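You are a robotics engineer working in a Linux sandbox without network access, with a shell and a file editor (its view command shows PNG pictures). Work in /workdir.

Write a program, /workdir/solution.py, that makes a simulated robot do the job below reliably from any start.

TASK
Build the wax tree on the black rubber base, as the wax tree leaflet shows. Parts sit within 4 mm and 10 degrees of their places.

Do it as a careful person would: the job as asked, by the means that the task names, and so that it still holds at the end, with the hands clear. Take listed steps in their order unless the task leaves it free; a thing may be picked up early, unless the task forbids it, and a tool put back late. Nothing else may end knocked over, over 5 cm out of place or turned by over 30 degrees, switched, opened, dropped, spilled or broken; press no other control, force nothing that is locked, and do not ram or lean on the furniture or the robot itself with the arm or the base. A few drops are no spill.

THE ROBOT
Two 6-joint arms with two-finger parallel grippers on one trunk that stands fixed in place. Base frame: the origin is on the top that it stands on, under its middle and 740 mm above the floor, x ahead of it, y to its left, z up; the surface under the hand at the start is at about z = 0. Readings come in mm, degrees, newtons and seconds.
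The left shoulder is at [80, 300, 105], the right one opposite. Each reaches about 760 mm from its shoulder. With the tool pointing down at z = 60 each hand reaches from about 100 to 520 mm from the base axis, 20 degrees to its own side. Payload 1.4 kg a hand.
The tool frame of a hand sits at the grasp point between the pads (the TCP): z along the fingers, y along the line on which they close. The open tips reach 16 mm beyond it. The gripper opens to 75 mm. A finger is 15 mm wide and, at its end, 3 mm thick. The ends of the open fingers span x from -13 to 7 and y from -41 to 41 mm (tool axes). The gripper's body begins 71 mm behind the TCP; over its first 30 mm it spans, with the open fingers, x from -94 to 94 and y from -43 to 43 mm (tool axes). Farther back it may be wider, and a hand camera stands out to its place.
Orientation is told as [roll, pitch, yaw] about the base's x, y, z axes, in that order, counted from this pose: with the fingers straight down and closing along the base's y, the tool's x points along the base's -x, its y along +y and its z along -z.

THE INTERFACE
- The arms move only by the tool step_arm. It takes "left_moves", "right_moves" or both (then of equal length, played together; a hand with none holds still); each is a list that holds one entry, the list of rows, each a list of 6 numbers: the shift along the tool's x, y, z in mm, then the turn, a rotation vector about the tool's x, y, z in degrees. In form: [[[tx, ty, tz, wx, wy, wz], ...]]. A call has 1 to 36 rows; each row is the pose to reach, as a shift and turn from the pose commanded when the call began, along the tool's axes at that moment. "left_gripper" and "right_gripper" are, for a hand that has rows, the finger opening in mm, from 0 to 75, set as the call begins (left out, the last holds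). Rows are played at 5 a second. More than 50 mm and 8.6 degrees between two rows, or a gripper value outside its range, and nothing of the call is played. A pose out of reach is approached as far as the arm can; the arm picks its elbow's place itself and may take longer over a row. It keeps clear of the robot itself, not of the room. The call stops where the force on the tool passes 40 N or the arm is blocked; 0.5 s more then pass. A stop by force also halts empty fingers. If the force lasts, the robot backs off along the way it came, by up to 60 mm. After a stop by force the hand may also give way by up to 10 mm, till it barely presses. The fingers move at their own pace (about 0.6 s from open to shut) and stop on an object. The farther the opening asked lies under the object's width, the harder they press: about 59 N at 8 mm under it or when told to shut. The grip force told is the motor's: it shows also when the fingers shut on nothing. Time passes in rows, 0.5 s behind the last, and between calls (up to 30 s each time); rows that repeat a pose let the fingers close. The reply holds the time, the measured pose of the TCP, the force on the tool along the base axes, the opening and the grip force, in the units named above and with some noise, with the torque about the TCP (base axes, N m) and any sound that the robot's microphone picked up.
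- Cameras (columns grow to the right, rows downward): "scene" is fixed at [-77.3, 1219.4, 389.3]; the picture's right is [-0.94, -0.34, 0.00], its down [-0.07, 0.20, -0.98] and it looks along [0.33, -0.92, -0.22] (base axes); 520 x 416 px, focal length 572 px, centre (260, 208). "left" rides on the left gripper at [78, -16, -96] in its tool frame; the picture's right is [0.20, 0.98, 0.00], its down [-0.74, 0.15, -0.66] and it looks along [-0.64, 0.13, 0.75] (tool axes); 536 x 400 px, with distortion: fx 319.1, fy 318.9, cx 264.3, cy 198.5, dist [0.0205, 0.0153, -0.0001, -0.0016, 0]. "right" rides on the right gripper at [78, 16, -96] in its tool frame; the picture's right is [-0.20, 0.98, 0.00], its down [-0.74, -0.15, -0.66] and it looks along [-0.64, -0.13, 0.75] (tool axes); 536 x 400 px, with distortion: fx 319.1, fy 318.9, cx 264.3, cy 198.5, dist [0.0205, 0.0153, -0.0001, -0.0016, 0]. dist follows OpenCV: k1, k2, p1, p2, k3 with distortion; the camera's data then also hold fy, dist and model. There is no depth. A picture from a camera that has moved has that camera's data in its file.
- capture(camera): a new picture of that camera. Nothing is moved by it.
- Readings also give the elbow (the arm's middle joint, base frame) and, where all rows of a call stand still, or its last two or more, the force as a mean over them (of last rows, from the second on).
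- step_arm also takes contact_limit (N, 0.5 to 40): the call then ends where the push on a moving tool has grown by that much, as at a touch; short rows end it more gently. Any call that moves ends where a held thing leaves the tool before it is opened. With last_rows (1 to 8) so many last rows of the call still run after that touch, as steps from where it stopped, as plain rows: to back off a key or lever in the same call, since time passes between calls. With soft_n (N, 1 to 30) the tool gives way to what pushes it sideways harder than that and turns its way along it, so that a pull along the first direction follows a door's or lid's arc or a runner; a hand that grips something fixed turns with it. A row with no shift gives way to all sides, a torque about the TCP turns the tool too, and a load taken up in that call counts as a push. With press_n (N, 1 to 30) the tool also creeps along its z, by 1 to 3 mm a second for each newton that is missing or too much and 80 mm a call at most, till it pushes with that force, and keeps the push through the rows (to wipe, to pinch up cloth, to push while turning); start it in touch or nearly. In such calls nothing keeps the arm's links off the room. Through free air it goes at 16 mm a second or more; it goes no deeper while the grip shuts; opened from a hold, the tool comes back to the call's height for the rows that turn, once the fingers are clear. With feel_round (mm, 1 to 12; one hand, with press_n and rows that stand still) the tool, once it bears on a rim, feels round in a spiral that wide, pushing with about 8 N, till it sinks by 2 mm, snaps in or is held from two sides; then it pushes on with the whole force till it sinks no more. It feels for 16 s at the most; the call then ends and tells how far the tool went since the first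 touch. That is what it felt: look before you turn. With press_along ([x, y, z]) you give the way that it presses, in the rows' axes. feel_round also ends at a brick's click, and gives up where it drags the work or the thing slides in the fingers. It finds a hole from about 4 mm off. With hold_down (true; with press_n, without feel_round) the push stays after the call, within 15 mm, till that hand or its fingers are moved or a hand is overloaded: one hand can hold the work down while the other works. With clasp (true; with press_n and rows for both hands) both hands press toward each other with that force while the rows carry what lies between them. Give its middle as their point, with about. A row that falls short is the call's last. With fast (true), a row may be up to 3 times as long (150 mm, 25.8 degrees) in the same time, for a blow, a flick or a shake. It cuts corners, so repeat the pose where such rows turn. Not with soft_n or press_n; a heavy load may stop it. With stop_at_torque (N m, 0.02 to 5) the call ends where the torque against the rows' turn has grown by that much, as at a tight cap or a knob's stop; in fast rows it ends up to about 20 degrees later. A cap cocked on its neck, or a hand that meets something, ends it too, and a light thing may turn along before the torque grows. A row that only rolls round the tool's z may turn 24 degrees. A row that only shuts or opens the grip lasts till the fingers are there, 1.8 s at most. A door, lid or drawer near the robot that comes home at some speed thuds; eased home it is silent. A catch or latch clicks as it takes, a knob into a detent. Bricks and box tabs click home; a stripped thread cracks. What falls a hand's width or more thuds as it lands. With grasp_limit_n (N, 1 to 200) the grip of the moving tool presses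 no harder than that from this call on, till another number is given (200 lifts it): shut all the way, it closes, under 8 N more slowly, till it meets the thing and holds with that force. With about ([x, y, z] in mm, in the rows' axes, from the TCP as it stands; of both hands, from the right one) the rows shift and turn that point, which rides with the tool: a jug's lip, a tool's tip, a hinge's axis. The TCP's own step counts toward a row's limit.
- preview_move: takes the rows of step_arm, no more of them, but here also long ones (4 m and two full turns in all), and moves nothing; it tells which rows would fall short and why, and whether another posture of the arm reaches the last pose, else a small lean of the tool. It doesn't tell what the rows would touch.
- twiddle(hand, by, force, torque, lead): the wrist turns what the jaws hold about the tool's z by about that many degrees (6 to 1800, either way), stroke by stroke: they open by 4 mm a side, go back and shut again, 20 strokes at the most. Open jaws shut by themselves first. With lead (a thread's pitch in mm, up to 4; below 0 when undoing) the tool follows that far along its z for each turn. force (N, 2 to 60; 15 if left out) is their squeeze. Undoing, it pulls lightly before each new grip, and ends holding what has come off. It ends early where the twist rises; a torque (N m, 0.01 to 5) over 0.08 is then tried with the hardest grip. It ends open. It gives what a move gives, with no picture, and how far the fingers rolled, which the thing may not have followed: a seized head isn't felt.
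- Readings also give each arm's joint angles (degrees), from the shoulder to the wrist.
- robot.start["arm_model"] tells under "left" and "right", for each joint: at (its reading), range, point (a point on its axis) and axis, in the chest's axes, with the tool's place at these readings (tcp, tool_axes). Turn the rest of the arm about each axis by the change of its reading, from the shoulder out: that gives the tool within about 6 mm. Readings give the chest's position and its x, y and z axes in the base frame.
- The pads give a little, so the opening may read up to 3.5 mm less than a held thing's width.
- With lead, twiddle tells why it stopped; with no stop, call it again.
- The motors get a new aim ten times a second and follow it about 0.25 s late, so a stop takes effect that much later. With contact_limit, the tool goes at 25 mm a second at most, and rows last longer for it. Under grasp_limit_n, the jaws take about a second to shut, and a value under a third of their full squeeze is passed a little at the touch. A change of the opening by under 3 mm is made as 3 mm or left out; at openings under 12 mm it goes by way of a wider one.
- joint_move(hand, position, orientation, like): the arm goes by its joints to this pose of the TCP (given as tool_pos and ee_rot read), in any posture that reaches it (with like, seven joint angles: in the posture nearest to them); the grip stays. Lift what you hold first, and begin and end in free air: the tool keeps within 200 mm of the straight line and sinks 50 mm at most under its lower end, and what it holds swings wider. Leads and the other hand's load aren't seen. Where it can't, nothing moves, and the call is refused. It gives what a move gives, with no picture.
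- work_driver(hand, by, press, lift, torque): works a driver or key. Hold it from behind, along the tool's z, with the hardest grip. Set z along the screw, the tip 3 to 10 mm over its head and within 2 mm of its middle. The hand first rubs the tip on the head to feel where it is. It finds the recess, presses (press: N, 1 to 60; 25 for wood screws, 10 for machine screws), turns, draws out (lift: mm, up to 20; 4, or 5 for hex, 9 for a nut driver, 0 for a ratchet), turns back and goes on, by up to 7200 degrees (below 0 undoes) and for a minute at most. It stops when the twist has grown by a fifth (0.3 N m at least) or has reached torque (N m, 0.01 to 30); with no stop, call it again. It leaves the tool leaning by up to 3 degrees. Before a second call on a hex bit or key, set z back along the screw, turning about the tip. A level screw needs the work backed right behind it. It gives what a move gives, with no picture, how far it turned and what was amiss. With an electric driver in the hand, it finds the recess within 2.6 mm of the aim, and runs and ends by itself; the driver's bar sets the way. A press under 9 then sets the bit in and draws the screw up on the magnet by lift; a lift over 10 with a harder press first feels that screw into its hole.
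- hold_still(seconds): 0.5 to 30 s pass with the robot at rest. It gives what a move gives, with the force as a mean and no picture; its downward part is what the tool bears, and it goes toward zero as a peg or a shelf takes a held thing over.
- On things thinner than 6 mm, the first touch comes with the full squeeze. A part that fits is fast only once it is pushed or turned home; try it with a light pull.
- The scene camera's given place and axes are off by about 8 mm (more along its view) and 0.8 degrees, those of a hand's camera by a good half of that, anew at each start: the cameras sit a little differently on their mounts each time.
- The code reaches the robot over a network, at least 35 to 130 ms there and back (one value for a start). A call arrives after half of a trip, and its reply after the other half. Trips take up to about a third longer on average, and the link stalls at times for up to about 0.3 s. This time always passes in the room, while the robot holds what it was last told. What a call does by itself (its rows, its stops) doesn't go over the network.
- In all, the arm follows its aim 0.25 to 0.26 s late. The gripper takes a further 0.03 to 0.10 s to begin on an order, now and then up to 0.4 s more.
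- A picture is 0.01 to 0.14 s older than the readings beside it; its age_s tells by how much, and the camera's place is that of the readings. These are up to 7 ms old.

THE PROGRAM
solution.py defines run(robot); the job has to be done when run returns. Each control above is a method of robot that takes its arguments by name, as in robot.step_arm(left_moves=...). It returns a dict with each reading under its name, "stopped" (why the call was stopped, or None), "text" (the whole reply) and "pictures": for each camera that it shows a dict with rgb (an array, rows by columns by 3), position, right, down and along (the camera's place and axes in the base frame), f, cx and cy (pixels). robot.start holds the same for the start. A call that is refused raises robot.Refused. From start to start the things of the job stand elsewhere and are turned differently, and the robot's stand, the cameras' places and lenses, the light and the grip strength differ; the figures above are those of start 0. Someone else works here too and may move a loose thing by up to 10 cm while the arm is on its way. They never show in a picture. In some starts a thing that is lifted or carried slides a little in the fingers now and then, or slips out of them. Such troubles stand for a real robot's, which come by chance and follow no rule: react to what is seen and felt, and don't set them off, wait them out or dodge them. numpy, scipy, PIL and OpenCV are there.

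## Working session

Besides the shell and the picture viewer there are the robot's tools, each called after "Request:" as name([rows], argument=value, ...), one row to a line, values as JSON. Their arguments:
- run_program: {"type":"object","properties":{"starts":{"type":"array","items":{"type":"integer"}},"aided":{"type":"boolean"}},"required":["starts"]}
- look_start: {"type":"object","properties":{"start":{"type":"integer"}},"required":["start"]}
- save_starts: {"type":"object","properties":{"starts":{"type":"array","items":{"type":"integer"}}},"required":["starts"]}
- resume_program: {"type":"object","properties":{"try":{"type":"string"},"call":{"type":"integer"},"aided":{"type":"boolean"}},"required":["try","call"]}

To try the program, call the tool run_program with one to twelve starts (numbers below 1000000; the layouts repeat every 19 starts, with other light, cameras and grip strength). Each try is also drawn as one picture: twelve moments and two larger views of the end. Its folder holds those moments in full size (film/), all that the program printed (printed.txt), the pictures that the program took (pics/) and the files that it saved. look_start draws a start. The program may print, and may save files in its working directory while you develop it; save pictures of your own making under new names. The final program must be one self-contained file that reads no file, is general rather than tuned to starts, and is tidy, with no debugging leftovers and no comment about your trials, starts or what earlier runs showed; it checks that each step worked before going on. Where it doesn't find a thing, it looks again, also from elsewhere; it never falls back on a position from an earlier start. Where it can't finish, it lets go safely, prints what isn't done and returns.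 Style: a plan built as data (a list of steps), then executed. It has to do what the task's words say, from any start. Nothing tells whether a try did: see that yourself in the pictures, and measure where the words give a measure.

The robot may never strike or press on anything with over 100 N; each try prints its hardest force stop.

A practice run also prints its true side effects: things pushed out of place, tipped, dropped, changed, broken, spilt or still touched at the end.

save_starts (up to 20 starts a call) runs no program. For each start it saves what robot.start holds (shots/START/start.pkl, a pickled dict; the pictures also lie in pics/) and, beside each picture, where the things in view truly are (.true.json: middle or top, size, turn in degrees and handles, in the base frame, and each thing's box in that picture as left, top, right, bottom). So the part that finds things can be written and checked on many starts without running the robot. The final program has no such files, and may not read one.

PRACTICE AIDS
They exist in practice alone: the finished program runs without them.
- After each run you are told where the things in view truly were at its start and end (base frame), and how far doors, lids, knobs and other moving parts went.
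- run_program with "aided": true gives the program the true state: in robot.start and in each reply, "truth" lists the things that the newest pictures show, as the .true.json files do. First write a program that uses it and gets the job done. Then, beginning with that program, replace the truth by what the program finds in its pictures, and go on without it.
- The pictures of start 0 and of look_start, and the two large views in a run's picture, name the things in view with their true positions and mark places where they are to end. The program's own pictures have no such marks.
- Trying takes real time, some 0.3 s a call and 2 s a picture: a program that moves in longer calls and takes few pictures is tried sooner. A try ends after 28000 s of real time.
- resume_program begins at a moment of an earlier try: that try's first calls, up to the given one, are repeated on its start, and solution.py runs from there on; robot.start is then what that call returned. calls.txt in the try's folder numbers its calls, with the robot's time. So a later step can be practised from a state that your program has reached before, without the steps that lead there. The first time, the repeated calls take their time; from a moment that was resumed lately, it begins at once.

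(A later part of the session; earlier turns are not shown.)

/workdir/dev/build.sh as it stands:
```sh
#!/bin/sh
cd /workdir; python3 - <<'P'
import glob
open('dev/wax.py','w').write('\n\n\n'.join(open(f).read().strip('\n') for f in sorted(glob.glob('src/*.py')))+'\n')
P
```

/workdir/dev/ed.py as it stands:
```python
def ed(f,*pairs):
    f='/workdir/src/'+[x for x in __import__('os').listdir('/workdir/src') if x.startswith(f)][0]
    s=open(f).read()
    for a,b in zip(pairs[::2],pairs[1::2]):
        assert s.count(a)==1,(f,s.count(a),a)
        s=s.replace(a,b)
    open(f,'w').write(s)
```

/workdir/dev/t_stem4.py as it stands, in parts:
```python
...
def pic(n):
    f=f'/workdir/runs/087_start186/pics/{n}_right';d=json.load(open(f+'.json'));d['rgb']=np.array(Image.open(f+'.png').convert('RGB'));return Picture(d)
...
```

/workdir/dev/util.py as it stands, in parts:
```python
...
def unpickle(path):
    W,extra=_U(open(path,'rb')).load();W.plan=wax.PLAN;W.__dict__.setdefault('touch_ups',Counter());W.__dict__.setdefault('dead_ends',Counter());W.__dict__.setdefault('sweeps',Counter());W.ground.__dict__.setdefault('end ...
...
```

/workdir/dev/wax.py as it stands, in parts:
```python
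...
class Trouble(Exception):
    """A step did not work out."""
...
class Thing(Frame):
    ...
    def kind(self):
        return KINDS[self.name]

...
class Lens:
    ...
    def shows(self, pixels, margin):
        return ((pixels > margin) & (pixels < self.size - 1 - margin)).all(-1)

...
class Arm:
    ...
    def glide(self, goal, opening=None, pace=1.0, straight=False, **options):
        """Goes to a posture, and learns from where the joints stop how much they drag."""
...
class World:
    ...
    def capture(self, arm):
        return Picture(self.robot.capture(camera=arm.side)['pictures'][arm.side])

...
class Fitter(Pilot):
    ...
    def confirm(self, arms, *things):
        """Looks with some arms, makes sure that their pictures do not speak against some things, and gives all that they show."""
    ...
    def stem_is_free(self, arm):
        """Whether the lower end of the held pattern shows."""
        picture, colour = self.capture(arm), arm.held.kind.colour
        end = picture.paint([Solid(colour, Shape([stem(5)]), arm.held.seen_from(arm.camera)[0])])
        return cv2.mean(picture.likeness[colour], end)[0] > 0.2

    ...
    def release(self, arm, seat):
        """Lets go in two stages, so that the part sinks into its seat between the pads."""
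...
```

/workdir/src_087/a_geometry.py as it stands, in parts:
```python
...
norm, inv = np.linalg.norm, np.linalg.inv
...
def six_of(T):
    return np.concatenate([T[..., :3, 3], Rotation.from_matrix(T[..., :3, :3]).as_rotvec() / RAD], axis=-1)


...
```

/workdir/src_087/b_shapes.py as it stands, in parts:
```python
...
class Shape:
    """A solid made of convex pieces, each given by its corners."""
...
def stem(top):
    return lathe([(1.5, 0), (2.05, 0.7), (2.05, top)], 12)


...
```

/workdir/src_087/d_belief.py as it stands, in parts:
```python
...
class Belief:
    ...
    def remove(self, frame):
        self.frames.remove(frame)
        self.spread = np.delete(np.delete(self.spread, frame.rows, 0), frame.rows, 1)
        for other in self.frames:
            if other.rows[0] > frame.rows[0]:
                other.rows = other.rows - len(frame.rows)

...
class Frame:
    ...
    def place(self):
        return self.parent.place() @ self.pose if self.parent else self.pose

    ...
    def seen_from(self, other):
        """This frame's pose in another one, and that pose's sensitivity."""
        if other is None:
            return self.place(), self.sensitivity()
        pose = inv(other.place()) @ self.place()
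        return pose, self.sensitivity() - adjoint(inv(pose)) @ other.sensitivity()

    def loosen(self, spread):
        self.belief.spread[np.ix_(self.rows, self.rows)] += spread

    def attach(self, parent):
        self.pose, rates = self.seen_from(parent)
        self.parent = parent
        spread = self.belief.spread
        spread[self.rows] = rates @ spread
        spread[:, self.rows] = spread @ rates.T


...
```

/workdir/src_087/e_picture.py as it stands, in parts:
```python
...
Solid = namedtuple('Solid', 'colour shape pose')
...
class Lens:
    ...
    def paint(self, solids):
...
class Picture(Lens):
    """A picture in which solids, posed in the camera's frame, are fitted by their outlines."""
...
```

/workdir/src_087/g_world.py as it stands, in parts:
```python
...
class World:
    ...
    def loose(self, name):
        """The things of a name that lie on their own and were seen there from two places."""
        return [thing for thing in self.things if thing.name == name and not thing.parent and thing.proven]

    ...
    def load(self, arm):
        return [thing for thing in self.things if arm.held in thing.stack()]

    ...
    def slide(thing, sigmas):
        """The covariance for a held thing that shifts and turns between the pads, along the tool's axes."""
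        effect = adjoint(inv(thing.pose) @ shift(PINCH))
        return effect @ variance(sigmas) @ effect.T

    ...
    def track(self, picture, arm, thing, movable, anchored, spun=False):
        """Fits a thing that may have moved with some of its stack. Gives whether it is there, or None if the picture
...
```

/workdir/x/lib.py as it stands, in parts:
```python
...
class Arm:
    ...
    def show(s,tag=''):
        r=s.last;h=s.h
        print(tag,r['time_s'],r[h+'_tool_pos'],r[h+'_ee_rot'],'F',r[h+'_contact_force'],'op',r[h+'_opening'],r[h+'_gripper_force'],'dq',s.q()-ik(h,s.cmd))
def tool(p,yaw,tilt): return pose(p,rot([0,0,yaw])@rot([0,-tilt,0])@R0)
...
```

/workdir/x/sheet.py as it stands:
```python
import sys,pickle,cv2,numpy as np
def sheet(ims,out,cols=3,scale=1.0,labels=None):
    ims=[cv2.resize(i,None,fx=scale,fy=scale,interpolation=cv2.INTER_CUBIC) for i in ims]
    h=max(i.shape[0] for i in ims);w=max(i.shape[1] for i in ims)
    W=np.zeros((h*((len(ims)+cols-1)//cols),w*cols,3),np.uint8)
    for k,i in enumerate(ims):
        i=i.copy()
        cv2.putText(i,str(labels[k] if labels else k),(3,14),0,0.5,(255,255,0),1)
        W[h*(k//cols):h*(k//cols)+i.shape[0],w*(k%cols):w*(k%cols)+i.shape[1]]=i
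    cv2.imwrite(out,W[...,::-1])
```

```bash
cd /workdir && sed -n 150,312p src/g_world.py; sed -n 100,200p src/e_picture.py; grep -n "def look" -A45 src/g_world.py
```

```text
        return verdicts

    def known(self, picture, arm, but=None):
        """The pixels that the hands and the known things cover, but for the things of one name."""
        hands, things = self.solids(arm)
        return grown(picture.paint(hands + [solid for thing, solid in things.items() if not thing.misses and thing.name != but]), 2)

    def judge(self, thing, seen, eye):
        """Notes whether a thing was seen. One that is missed from several sides is gone, unless what bears it has moved."""
        if seen:
            thing.misses.clear()
            thing.note(thing.sights, eye)
            thing.lie_flat()
        elif not any(below.misses for below in thing.stack()[1:]):
            thing.note(thing.misses, eye)
            if (len(thing.misses) > thing.proven + bool(thing.parent)
                    and not self.borne(thing) and not isinstance(thing.parent, Tool)):
                self.forget(thing)

    def follow_base(self, picture, arm):
        """If the base has turned up elsewhere, moves the tree there."""
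        bases = self.loose('base')
        if len(bases) < 2 or not bases[0].misses:
            return
        old, new = bases[0], bases[-1]
        new.pose = shift(new.pose[:3, 3] - old.pose[:3, 3]) @ old.pose
        for thing in sorted(self.borne(old), key=lambda thing: len(thing.stack())):
            thing.sights, thing.misses = [], []
            thing.loosen(self.jolt(thing) if thing.kind.foot else variance([0, 0, 0, 0, 0, 4]))
            if thing.parent is old:
                thing.parent = new
            elif not thing.kind.foot:
                self.turn_tier(picture, arm, thing)
        self.forget(old)

    def turn_tier(self, picture, arm, wheel):
        """Turns a wheel with its patterns till their colours agree with a picture."""
        tier = [wheel] + [thing for thing in self.things if thing.parent is wheel and thing.kind.foot]

        def agreement(yaw):
            pose = inv(arm.camera.place()) @ wheel.place() @ turn(yaw * Z) @ inv(wheel.place())
            solids = [Solid(thing.kind.colour, thing.kind.shape, pose @ thing.place()) for thing in tier]
            return sum(cv2.mean(picture.likeness[solid.colour], picture.paint([solid]))[0] for solid in solids) - abs(yaw) / 3000

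        wheel.pose = wheel.pose @ turn(max(range(-180, 180, 4), key=agreement) * Z)

    def hiding(self, arm, thing):
        """The solids that may hide some of a thing."""
        hands, things = self.solids(arm)
        solids = hands + [solid for other, solid in things.items() if other is not thing]
        place = thing.place()
        if thing.kind.foot and place[2, 3] < self.BOARD_TOP and not fallen(place):
            solids.append(Solid('wood', BOARD, inv(arm.camera.place()) @ shift(place[:3, 3] * [1, 1, 0])))
        return solids

    def track(self, picture, arm, thing, movable, anchored, spun=False):
        """Fits a thing that may have moved with some of its stack. Gives whether it is there, or None if the picture
        cannot tell. Unless the picture is anchored by other things, the arm may be off as well."""
        kind = thing.kind
        pose, rates = thing.seen_from(arm.camera)
        solid, others = Solid(kind.colour, kind.shape, pose), self.hiding(arm, thing)
        watched = thing is arm.mate.held  # the camera that rides with it misjudges its distance alike each time
        doubt = watched * shift_variance(0.006 * arm.mate.camera.seen_from(thing)[0][:3, 3])
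        spread, sight = rates @ self.belief.spread @ rates.T + doubt, inv(pose)[:3, 3]
        scale = picture.focal[0] / norm(sight)
        fit = picture.fit(solid, spread, others, search=scale * (np.diag(spread) @ [1, 1, 1, 0.3, 0.3, 0]) ** 0.5 > 3)
        if fit is None or fit.count < max(0.45 * scale * kind.shape.radius, 14) and not watched:
            return None
        plain = fit.count > 1.2 * scale * kind.shape.radius and scale > 0.9
        jolts = {each: self.jolt(each) for each in movable} or ({thing: 30 * doubt} if watched and plain else {})
        may_spin = not spun and (watched or movable and isinstance(thing.parent, Thing))
        if fit.share < 0.8:
            wide = 3 * spread + sum(rates[:, each.rows] @ jolt @ rates[:, each.rows].T for each, jolt in jolts.items())
            second = picture.fit(solid, wide, others, search=True)
            if second and second.share > max(0.5 + fit.share / 2, 0.78) and second.count > (0.5 if watched else 0.7) * fit.count:
                fit = second
            elif fit.share < 0.62 and plain and may_spin and self.respin(picture, thing, solid, wide, others):
                return self.track(picture, arm, thing, [], anchored, spun=True)
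        if fit.share < (0.62 if thing.proven else 0.75):
            low = fallen(thing.place()) and thing.middle()[2] < self.BOARD_TOP  # a board may hide it
            return False if plain and fit.share + fit.merged + low * fit.wooden < 0.5 else None
        if fit.merged > self.LONE and not thing.parent and (thing.misses or not thing.checked):
            return None
        floor = variance([0.05, 0.05, 0.05, 0.25, 0.25, 0.4 if kind.period else 1000]) + shift_variance(0.002 * sight)
        thing.loosen(doubt)
        for boldness in 0.3, 1, 4:
            measurement, oddness = self.learn(rates, fit, floor)
            if oddness < 25:
                break
            if anchored and not jolts:
                return None
            for each, jolt in jolts.items():
                each.loosen(boldness * jolt)
            if not anchored:
                arm.tool.doubt()
            if not thing.proven:
                thing.sights.clear()
        self.belief.measure(*measurement)
        return True

    def respin(self, picture, thing, solid, spread, others):
        """Tries whether a part has spun in its seat or between the pads, and if so turns it."""
        hinge, stride = np.eye(4), thing.kind.period // 6
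        if isinstance(thing.parent, Tool):
            hinge, stride = inv(thing.pose) @ shift(PINCH) @ turn(90 * X), 12
        spin = adjoint(hinge) @ variance([0, 0, 0, 3, 3, stride / 2]) @ adjoint(hinge).T
        poses = solid.pose @ hinge @ turn(np.outer(range(-2, 4), stride * Z)) @ inv(hinge)
        fits = [picture.fit(solid._replace(pose=pose), spread + spin, others, search=True) for pose in poses if stride]
        best = max((fit for fit in fits if fit and fit.share > 0.85 and fit.count > 20),
                   key=lambda fit: fit.count * fit.share ** 4, default=None)
        if best:
            thing.pose = thing.pose @ hinge @ turn(six_of(inv(solid.pose @ hinge) @ best.pose @ hinge)[3:]) @ inv(hinge)
            thing.loosen(spin + self.jolt(thing))
        return bool(best)

    def discover(self, picture, arm):
        """Tries to explain each patch of colour that no known thing accounts for. Wax may lie in front of the base."""
        for_black, for_wax = 1 - self.known(picture, arm), 1 - self.known(picture, arm, but='base')
        for colour, mask in picture.masks.items():
            free = for_black if colour == 'black' else for_wax
            mask = cv2.morphologyEx(mask, cv2.MORPH_CLOSE, np.ones((9, 9))) if colour == 'black' else mask
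            patches = cv2.morphologyEx(mask.astype(np.uint8) * free, cv2.MORPH_OPEN,
                                       np.ones((9, 9) if colour == 'black' else (1, 1)))
            boxes = cv2.connectedComponentsWithStats(patches)[2][1:]
            for box in sorted(boxes[boxes[:, 4] > 70].tolist(), key=lambda box: -box[4])[:8]:
                for score, name, pose in self.guesses(picture, arm, colour, (mask - 0.5) * free, box)[:2]:
                    if score > 0.5 and self.admit(picture, arm, name, pose, slanted(pose)):
                        break

    def resting_poses(self, kind):
        """The ways in which a kind stands or lies, and after a fall leans or stands on its head, each at many headings."""
        yield [shift(kind.foot * Z) @ turn(yaw * Z) for yaw in range(0, kind.period % 360 or 1, 12)]
        leaning = [ON_HEAD, *itertools.product((60, 90, 120) if kind.foot else (20, 60, 90, 120), range(0, kind.period or 1, 45))]
        for tilt, roll in {*kind.lying, *(leaning if self.losses and kind.lying else ())}:
            pose = tipped(tilt, roll)
            pose[2, 3] = -carry(pose, kind.shape.points)[:, 2].min()
            yield [turn(yaw * Z) @ pose for yaw in range(0, 360, 15)]

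    def guesses(self, picture, arm, colour, evidence, box):
        """For each way of resting, the pose that best explains a patch, as (score, name, pose). The likeliest comes first;
        as long as nothing has been lost, things are likely to stand."""
        camera, found = arm.camera.place(), []

        def put(pose, shape, pixel):
            middle, ray = carry(pose, shape.middle), camera[:3, :3] @ picture.ray(pixel)
            reach = np.clip((middle[2] - camera[2, 3]) / min(ray[2], -0.01), 60, 480)
            return shift((camera[:3, 3] + reach * ray - middle) * [1, 1, 0]) @ pose

        def slid(pose, shape):
            solid = Solid(colour, shape, inv(camera) @ pose)
            score, move = picture.match(solid, evidence, box)
            return score, put(pose, shape, picture.pixels(carry(solid.pose, shape.middle)) + move)

        centre = np.array(box[:2]) + np.array(box[2:4]) / 2
        if -430 * unit(camera[:3, :3] @ picture.ray(centre))[2] < camera[2, 3] - 30:
            return found
        for name, kind in KINDS.items():
            for poses in self.resting_poses(kind) if kind.colour == colour else ():
                score, pose = max((slid(put(pose, kind.shape, centre), kind.shape) for pose in poses), key=lambda pair: pair[0])
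                if score > 0.3:
                    score, pose = slid(pose, kind.shape)
                    found.append((score - 0.05 * slanted(pose), name, pose))
        return sorted(found, key=lambda guess: 0.2 * slanted(guess[2]) * (not self.losses) - guess[0])
        slope = np.c_[scaled, -(scaled * seen[:, :2]).sum(1) / seen[:, 2]] / seen[:, 2:] @ pose[:3, :3]
        return pixels, outward, np.c_[slope, np.cross(points, slope) * RAD]

    def edges(self, colour, pixels, outward, reach):
        """How far along each normal the colour ends, and whether it does so within reach."""
        def profile(image, start, steps):
            return sample(image, pixels[:, None] + outward[:, None] * (start[:, None] + steps)[..., None])

        steps = np.arange(-reach - 2, reach + 2.1, 0.5)
        middles, start = steps[2:-2], np.zeros(len(pixels))
        if colour == 'black':
            inside = -np.sqrt(profile(self.rgb, start, steps).mean(2)) / 5
        else:
            inside = profile(self.likeness[colour], start, steps)
        drop = inside[:, :-4] - inside[:, 4:]
        offset, found = middles[(drop * (2 * reach + 1 - np.abs(middles))).argmax(1)], drop.max(1) > 0.18
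        steps = np.arange(-2.5, 2.6, 0.5)
        for _ in range(2):
            colours = profile(self.rgb, offset, steps)
            colours *= (colours / (colours.mean((1, 2), keepdims=True) + 1)) ** 0.4 / 1.4  # blur favours the bright side
            if colour == 'yellow':  # in shade it differs from wood and red wax by little but its hue
                hue = unit(np.cross(colours[:, 0].mean(0), np.ones(3)))
                colours += 2 * colours @ np.outer(hue, hue)
            if colour != 'black':
                colours -= 0.8 * colours.mean(2, keepdims=True)
            contrast = colours[:, 0] - colours[:, -1]
            fall = np.maximum(((colours[:, :-2] - colours[:, 2:]) * unit(contrast)[:, None]).sum(2), 0) ** 3 + 1e-6
            offset = offset + fall @ steps[1:-1] / fall.sum(1)
        return offset + (0.15 if colour == 'black' else 0.07), found & (norm(contrast, axis=1) > 12)

    def search(self, solid, points, normals, spread):
        """The pose, among those that the covariance allows, at which the outline best encloses the colour."""
        pixels, outward, rates = self.project(solid.pose, points, normals)
        drift = np.stack([self.pixels(carry(solid.pose @ motion(step), points)) - pixels for step in np.eye(6)])
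        few = slice(None, None, 1 + len(points) // 90)
        root = np.linalg.cholesky(spread)
        doubt = norm(rates @ root, axis=1).mean()
        draws = np.random.default_rng(0).normal(size=(1500, 6))
        draws[0] = 0
        best = np.zeros(6)
        for scale, count in (1.3, 1500), (0.5, 600), (0.2, 300), (0.1, 200):
            blur = np.clip(doubt * scale / 6, 0.8, 5)
            mask = cv2.GaussianBlur(self.likeness[solid.colour], (0, 0), blur)
            tried = best + scale * draws[:count]
            moved = pixels[few] + np.tensordot(tried @ root.T, drift[:, few], 1)
            step = (1 + blur) * outward[few]
            score = np.clip(sample(mask, moved - step) - sample(mask, moved + step), -0.5, 1).mean(1)
            best = tried[np.argmax(score - 0.004 * (tried ** 2).sum(1))]
        return solid.pose @ motion(root @ best)

    def fit(self, solid, spread, others, search=False):
        """Fits a solid whose pose is known up to a covariance. Gives None if too little of it is in view."""
        spread = spread + 1e-6 * np.eye(6)
        prior, pose = inv(spread), solid.pose
        points, normals = self.contour(solid, others)
        if search and len(points) >= self.FEWEST:
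            pose = self.search(solid, points, normals, spread)
        traced = solid.pose
        for reach in (5, 4, 3, 2, 2) if search else (4, 3, 2):
            if np.abs(six_of(inv(traced) @ pose)).max() > 2:
                traced = pose
                points, normals = self.contour(solid._replace(pose=pose), others)
            if len(points) < self.FEWEST:
                return None
            pixels, outward, rates = self.project(pose, points, normals)
            offset, found = self.edges(solid.colour, pixels, outward, reach)
            weight = found / (1 + (offset / (0.12 * reach ** 2)) ** 2) / 0.5 ** 2
            rates, gone = np.c_[rates, np.ones(len(rates))], six_of(inv(solid.pose) @ pose)
            table = (rates.T * weight) @ np.c_[rates, offset + rates[:, :6] @ gone]
            table = table[:6] - np.outer(table[:6, 6], table[6]) / (table[6, 6] + 0.15 ** -2)  # edges share a bias
            information, pull = table[:, :6], table[:, 7]
            step = np.linalg.solve(information + prior, pull)
            pose = solid.pose @ motion(step)
        hits = found & (np.abs(offset - rates[:, :6] @ (step - gone)) < 1)
        shaded = (sample(self.rgb, (pixels - 2 * outward)[None])[0].max(1) < 40) & (solid.colour != 'black')
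        sides = np.stack([pixels - outward, pixels + 3 * outward])
        green = (sample(self.masks['green'], sides) > 0.5).all(0) & (solid.colour == 'green')
        wood = sample(self.wood, (pixels - outward)[None])[0] > 0.5
        share = hits.mean() / (1 - min(np.mean(shaded & ~hits), 0.2))
        return Fit(pose, information, pull, share, len(points), np.mean(green & ~hits), np.mean(wood & ~hits))

    def match(self, solid, evidence, box):
        """Slides a solid's silhouette over a box of the picture. Gives the best score, up to 1, and that shift."""
        silhouette = self.paint([solid])
        x, y, width, height = cv2.boundingRect(silhouette)
        left, top, box_width, box_height, area = box
        if not 0.35 * area < cv2.countNonZero(silhouette) < 2.5 * area:
            return 0, np.zeros(2)
        inside = np.pad(silhouette[y:y + height, x:x + width], 4)
        rim = grown(inside, 4) - grown(inside, 1)
        kernel = (inside / inside.sum() - rim / rim.sum()).astype(np.float32)
        size = np.maximum([box_width, box_height], [width, height]) + np.abs([box_width - width, box_height - height]) + 16
        corner = np.array([left + box_width // 2, top + box_height // 2]) - size // 2
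        window = cv2.warpAffine(evidence, np.c_[np.eye(2), -corner], tuple(size.tolist()))
        _, score, _, at = cv2.minMaxLoc(cv2.matchTemplate(window, kernel, cv2.TM_CCORR))
        return score, corner + at + 4 - (x, y)
122:    def look(self, arm, explore=False, steady=()):
123-        """Takes a picture and brings the belief up to date; the steady things have just been seen by the other camera.
124-        Tells for the things that it could judge whether they are there."""
125-        picture = self.capture(arm)
126-        if arm.finger_fits < 3 and arm.opening > 70:
127-            self.find_fingers(picture, arm)
128-        eye, oriented = arm.camera.place()[:3, 3], self.oriented(arm)
129-        ranges = {thing: norm(thing.middle() - eye) for thing in self.solids(arm)[1] if oriented or not thing.kind.foot}
130-        near = sorted((thing for thing in ranges if ranges[thing] < 450), key=ranges.get)[:None if explore else 16]
131-        near.sort(key=lambda thing: (not thing.proven, len(thing.misses), ranges[thing] / thing.kind.shape.radius ** 0.5))
132-        verdicts = {}
133-        for thing in near:
134-            movable = list(itertools.takewhile(lambda each: each not in steady and not verdicts.get(each), thing.stack()))
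135-            verdict = self.track(picture, arm, thing, movable, any(verdicts.values()))
136-            if verdict is not None:
137-                verdicts[thing] = verdict
138-                self.judge(thing, verdict, eye)
139-            if verdict and not oriented:
140-                thing.note(self.bearings, eye)
141-        for older, thing in itertools.combinations(list(self.things), 2):
142-            double = thing.kind.colour == older.kind.colour and not thing.proven and not older.misses
143-            if double and norm(thing.middle() - older.middle()) < 0.7 * older.kind.shape.radius:
144-                self.forget(thing)
145-        if oriented:
146-            self.ground.note(picture, arm.camera.place(), self.known(picture, arm))
147-        if oriented and explore:
148-            self.discover(picture, arm)
149-            self.follow_base(picture, arm)
150-        return verdicts
151-
152-    def known(self, picture, arm, but=None):
153-        """The pixels that the hands and the known things cover, but for the things of one name."""
154-        hands, things = self.solids(arm)
155-        return grown(picture.paint(hands + [solid for thing, solid in things.items() if not thing.misses and thing.name != but]), 2)
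156-
157-    def judge(self, thing, seen, eye):
158-        """Notes whether a thing was seen. One that is missed from several sides is gone, unless what bears it has moved."""
159-        if seen:
160-            thing.misses.clear()
161-            thing.note(thing.sights, eye)
162-            thing.lie_flat()
163-        elif not any(below.misses for below in thing.stack()[1:]):
164-            thing.note(thing.misses, eye)
165-            if (len(thing.misses) > thing.proven + bool(thing.parent)
166-                    and not self.borne(thing) and not isinstance(thing.parent, Tool)):
167-                self.forget(thing)
```

```bash
cd /workdir/dev && grep -n "def jolt" -A14 ../src/g_world.py; grep -n "def slide" -A8 ../src/g_world.py; cat >> t_stem4.py <<'E'
import glob
W,_=unpickle('/workdir/runs/083_start158/ck_146.pkl');arm=W.arms[1];t=W.loose('ring')[0]
for x in list(W.things):
    if x is not t: W.things.remove(x)
t.attach(arm.tool);arm.held=t;arm.opening=7.6
t.pose=inv(arm.tool.place())@arm.camera.place()@P
t.loosen(W.slide(t,[0.4,1.2,0.4,2,1.5,3]))
def rep(tag,p):
    Q=t.seen_from(arm.camera)[0];m=p.paint([Solid('blue',Shape([stem(5)]),Q)]);print(tag,six_of(inv(P)@Q),'colour',round(cv2.mean(p.likeness['blue'],m)[0],2))
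print(W.track(a,arm,t,[t],False));rep('free picture',a)
t.loosen(W.slide(t,W.CREEP))
print(W.track(pic(258),arm,t,[t],False));rep('after lift',b)
E
OMP_NUM_THREADS=1 python t_stem4.py | tail -4
cat > t_stem5.py <<'E'
from util import *
import json
from PIL import Image
o=pickle.load(open(f'/tmp/stem{sys.argv[1]}.pkl','rb'));out=[]
for a,b in zip(o,o[1:]):
    if a['tag']=='in' and b['tag']!='in' and a['run']==b['run'] and 0<b['n']-a['n']<6:
        d=json.load(open(b['f'][:-4]+'.json'));d['rgb']=np.array(Image.open(b['f']).convert('RGB'));p=Picture(d)
        v=[cv2.mean(p.wood,p.paint([Solid('x',Shape([stem(top)]),a['pose'])]))[0] for top in (7,5,3)]
        out.append(dict(b,v=v,before=a['pose'],fb=a['f'],move=six_of(inv(a['pose'])@b['pose'])))
pickle.dump(out,open(f'/tmp/pair{sys.argv[1]}.pkl','wb'))
E
export OMP_NUM_THREADS=1; (python t_stem5.py 0 & python t_stem5.py 1; wait)
python - <<'E'
import pickle,numpy as np
np.set_printoptions(precision=2,suppress=True,linewidth=200)
o=pickle.load(open('/tmp/pair0.pkl','rb'))+pickle.load(open('/tmp/pair1.pkl','rb'));print(len(o))
for e in sorted(o,key=lambda e:-e['v'][1])[:14]: print(e['run'],e['n'],e['name'],e['tilt'],e['z'],np.array(e['v']),e['move'])
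print()
for e in sorted(o,key=lambda e:-np.linalg.norm(e['move'][:3]))[:14]: print(e['run'],e['n'],e['name'],e['tilt'],e['z'],np.array(e['v']),e['move'])
E
```

```text
73:    def jolt(self, thing):
74-        """The covariance for how a thing may have moved on its own, if it is not where it was."""
75-        if isinstance(thing.parent, Tool):
76-            return self.slide(thing, self.SLIDE)
77-        if thing.parent:
78-            return variance(self.WOBBLE)
79-        steady = not thing.kind.foot and not slanted(thing.pose)
80-        return level_variance(thing.pose, self.SHOVE) + (not steady) * variance(self.WOBBLE)
81-
82-    def forget(self, thing):
83-        for each in [each for each in self.things if thing in each.stack()]:
84-            self.losses += [each.middle()] * each.proven
85-            self.things.remove(each)
86-            self.belief.remove(each)
87-
68:    def slide(thing, sigmas):
69-        """The covariance for a held thing that shifts and turns between the pads, along the tool's axes."""
70-        effect = adjoint(inv(thing.pose) @ shift(PINCH))
71-        return effect @ variance(sigmas) @ effect.T
72-
73-    def jolt(self, thing):
74-        """The covariance for how a thing may have moved on its own, if it is not where it was."""
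75-        if isinstance(thing.parent, Tool):
76-            return self.slide(thing, self.SLIDE)
True
free picture [-1.67  1.36  2.07  2.12  4.5  -1.13] colour 0.94
True
after lift [ 5.79 -0.49  2.7  -0.36 -9.85 -2.08] colour 0.7
2176
/030_start50 692 crescent 15 5.1 [0.74 0.89 1.  ] [ 0.06  0.53 -0.11 -0.34  0.    3.51]
067_start130 381 ring 15 13.1 [0.69 0.74 0.76] [  5.31  -2.52  -0.54  -4.06 -12.21   3.92]
070_start141 1006 drop 20 132.5 [0.33 0.36 0.38] [ 0.02 -0.45  0.2  -1.42 -0.08  0.12]
070_start135 1041 drop -10 5.0 [0.24 0.3  0.36] [-0.   -0.    0.01 -0.    0.    0.  ]
/041_start62 448 ring 25 5.0 [0.25 0.29 0.32] [ 1.11  1.51 -0.62  2.48 -1.31  0.98]
067_start130 907 crescent -5 4.7 [0.24 0.29 0.36] [-1.58 -0.15 -0.05 -0.02  3.61  0.38]
082_start173 914 drop -15 5.0 [0.21 0.25 0.28] [-0.01  0.    0.   -0.01  0.01 -0.01]
/051_start99 1237 drop -10 4.9 [0.22 0.24 0.27] [ 0.46 -0.04  0.1  -0.05 -0.87  0.35]
/041_start56 229 ring 25 5.1 [0.22 0.22 0.2 ] [ 0.16  1.11 -0.21  1.78 -0.33  0.19]
078_start173 784 drop -15 5.0 [0.2  0.22 0.24] [ 0.01  0.   -0.    0.   -0.    0.  ]
072_start156 794 drop -10 5.0 [0.18 0.21 0.25] [-0.01 -0.01  0.01  0.    0.   -0.01]
/044_start74 852 drop 35 5.4 [0.19 0.2  0.22] [ 0.7   0.21 -0.06  0.14 -1.34 -0.24]
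078_start173 737 drop -15 5.0 [0.16 0.18 0.22] [-0. -0.  0. -0.  0.  0.]
082_start173 949 drop -15 4.9 [0.16 0.18 0.22] [-0.    0.    0.01 -0.    0.   -0.  ]

051_start102 576 crescent 30 4.9 [0. 0. 0.] [ -1.33  -0.2  -11.9   -1.     7.84   1.94]
083_start163 649 crescent 25 5.1 [0. 0. 0.] [ 7.82 -1.18 -2.85 -1.31 -8.1  -1.24]
/047_start96 504 crescent 30 5.0 [0. 0. 0.] [ 6.73 -0.66 -2.   -1.45  0.21 -0.53]
/047_start96 597 crescent 30 5.0 [0. 0. 0.] [ 6.71 -0.56 -1.98 -0.33 -0.08 -1.5 ]
067_start130 381 ring 15 13.1 [0.69 0.74 0.76] [  5.31  -2.52  -0.54  -4.06 -12.21   3.92]
/030_start47 481 ring 25 5.0 [0. 0. 0.] [  5.13  -0.1   -0.28   0.25 -10.39   1.79]
/030_start47 679 ring 25 5.1 [0. 0. 0.] [ 4.03  0.1  -0.76  0.45 -9.35  0.26]
/030_start46 182 ring 25 5.0 [0. 0. 0.] [ 3.72 -0.94 -1.07 -1.61 -8.54 -0.5 ]
076_start166 342 ring 30 5.0 [0. 0. 0.] [ 0.57  1.07 -3.35  1.56  1.12  0.15]
/029_start33 589 crescent 30 5.0 [0. 0. 0.] [-1.77 -0.08 -3.02 -0.1   1.32 -0.22]
/030_start53 205 ring 20 5.1 [0. 0. 0.] [ 3.27 -1.   -0.09 -2.11 -6.72  0.26]
059_start117 959 drop 35 5.4 [0. 0. 0.] [ 3.39 -0.18 -0.09 -1.33 -5.27 -1.27]
/044_start77 862 drop 25 5.8 [0. 0. 0.] [ 3.19 -0.07  0.79  1.15 -5.98 -2.14]
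059_start110 376 ring 20 5.0 [0. 0. 0.] [ 3.17 -0.32 -0.24 -0.41 -6.99  0.45]
```

```bash
cd /workdir/dev && cat > e71.py <<'E'
from ed import ed
ed('i_', '''    def stem_is_free(self, arm):
        """Whether the lower end of the held pattern shows."""
        picture, colour = self.capture(arm), arm.held.kind.colour
        end = picture.paint([Solid(colour, Shape([stem(5)]), arm.held.seen_from(arm.camera)[0])])
        return cv2.mean(picture.likeness[colour], end)[0] > 0.2
''', '''    def stem_is_buried(self, arm):
        """Whether there is wood where the lower end of the held pattern should show.
        This has to be asked before the pattern is fitted anew, since a stem that is half hidden passes for a slanted one."""
        picture = self.capture(arm)
        end = picture.paint([Solid('wood', Shape([stem(3)]), arm.held.seen_from(arm.camera)[0])])
        return cv2.mean(picture.wood, end)[0] > 0.6
''', '''        thing.loosen(self.slide(thing, self.CREEP))
        self.confirm([arm], thing)
        if plugged and arm.opening > 2 and not self.stem_is_free(arm):
            arm.glide(below, pace=0.3, straight=True)
            self.release(arm, home)
            raise Trouble(f'the {thing.name} sticks in its hole')
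''', '''        if plugged and arm.opening > 2 and self.stem_is_buried(arm):
            arm.glide(below, pace=0.3, straight=True)
            self.release(arm, home)
            raise Trouble(f'the {thing.name} sticks in its hole')
        thing.loosen(self.slide(thing, self.CREEP))
        self.confirm([arm], thing)
''')
E
python e71.py; cd /workdir; sh dev/build.sh; diff dev/wax.py final_candidate_5.py; awk 'length>132' dev/wax.py | wc -l
cd dev; python - <<'E'
from util import *
o=pickle.load(open('/tmp/pair0.pkl','rb'))+pickle.load(open('/tmp/pair1.pkl','rb'))
e=[e for e in o if e['run']=='067_start130' and e['n']==381][0]
sheet([cv2.imread(f)[...,::-1] for f in (e['fb'],e['f'])],'/workdir/v/a.png',2,1.3,['before','after'])
E
```

```text
1775,1780c1775,1779
<     def stem_is_buried(self, arm):
<         """Whether there is wood where the lower end of the held pattern should show.
<         This has to be asked before the pattern is fitted anew, since a stem that is half hidden passes for a slanted one."""
<         picture = self.capture(arm)
<         end = picture.paint([Solid('wood', Shape([stem(3)]), arm.held.seen_from(arm.camera)[0])])
<         return cv2.mean(picture.wood, end)[0] > 0.6
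---
>     def stem_is_free(self, arm):
>         """Whether the lower end of the held pattern shows."""
>         picture, colour = self.capture(arm), arm.held.kind.colour
>         end = picture.paint([Solid(colour, Shape([stem(5)]), arm.held.seen_from(arm.camera)[0])])
>         return cv2.mean(picture.likeness[colour], end)[0] > 0.2
1793c1792,1794
<         if plugged and arm.opening > 2 and self.stem_is_buried(arm):
---
>         thing.loosen(self.slide(thing, self.CREEP))
>         self.confirm([arm], thing)
>         if plugged and arm.opening > 2 and not self.stem_is_free(arm):
1797,1798d1797
<         thing.loosen(self.slide(thing, self.CREEP))
<         self.confirm([arm], thing)
0
```

View /workdir/v/a.png

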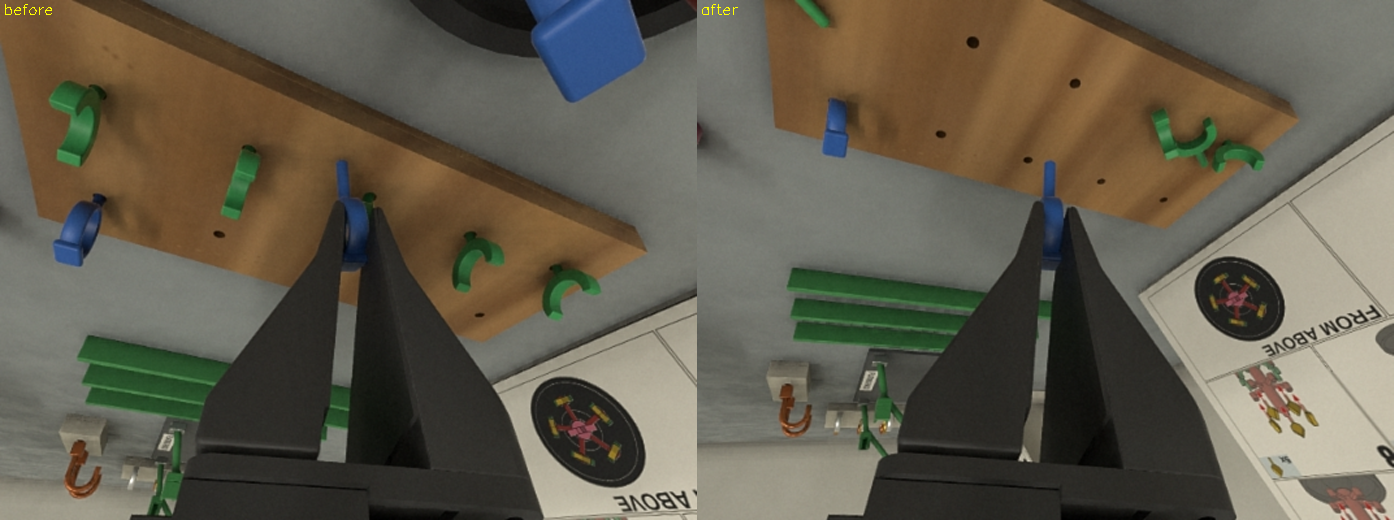

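```bash
cd /workdir && cp dev/wax.py final_candidate_6.py && cp dev/wax.py solution.py && cp -r src src_088 && grep -n "stem_is" solution.py && python -c "import solution"
```

```text
1775:    def stem_is_buried(self, arm):
1793:        if plugged and arm.opening > 2 and self.stem_is_buried(arm):
```

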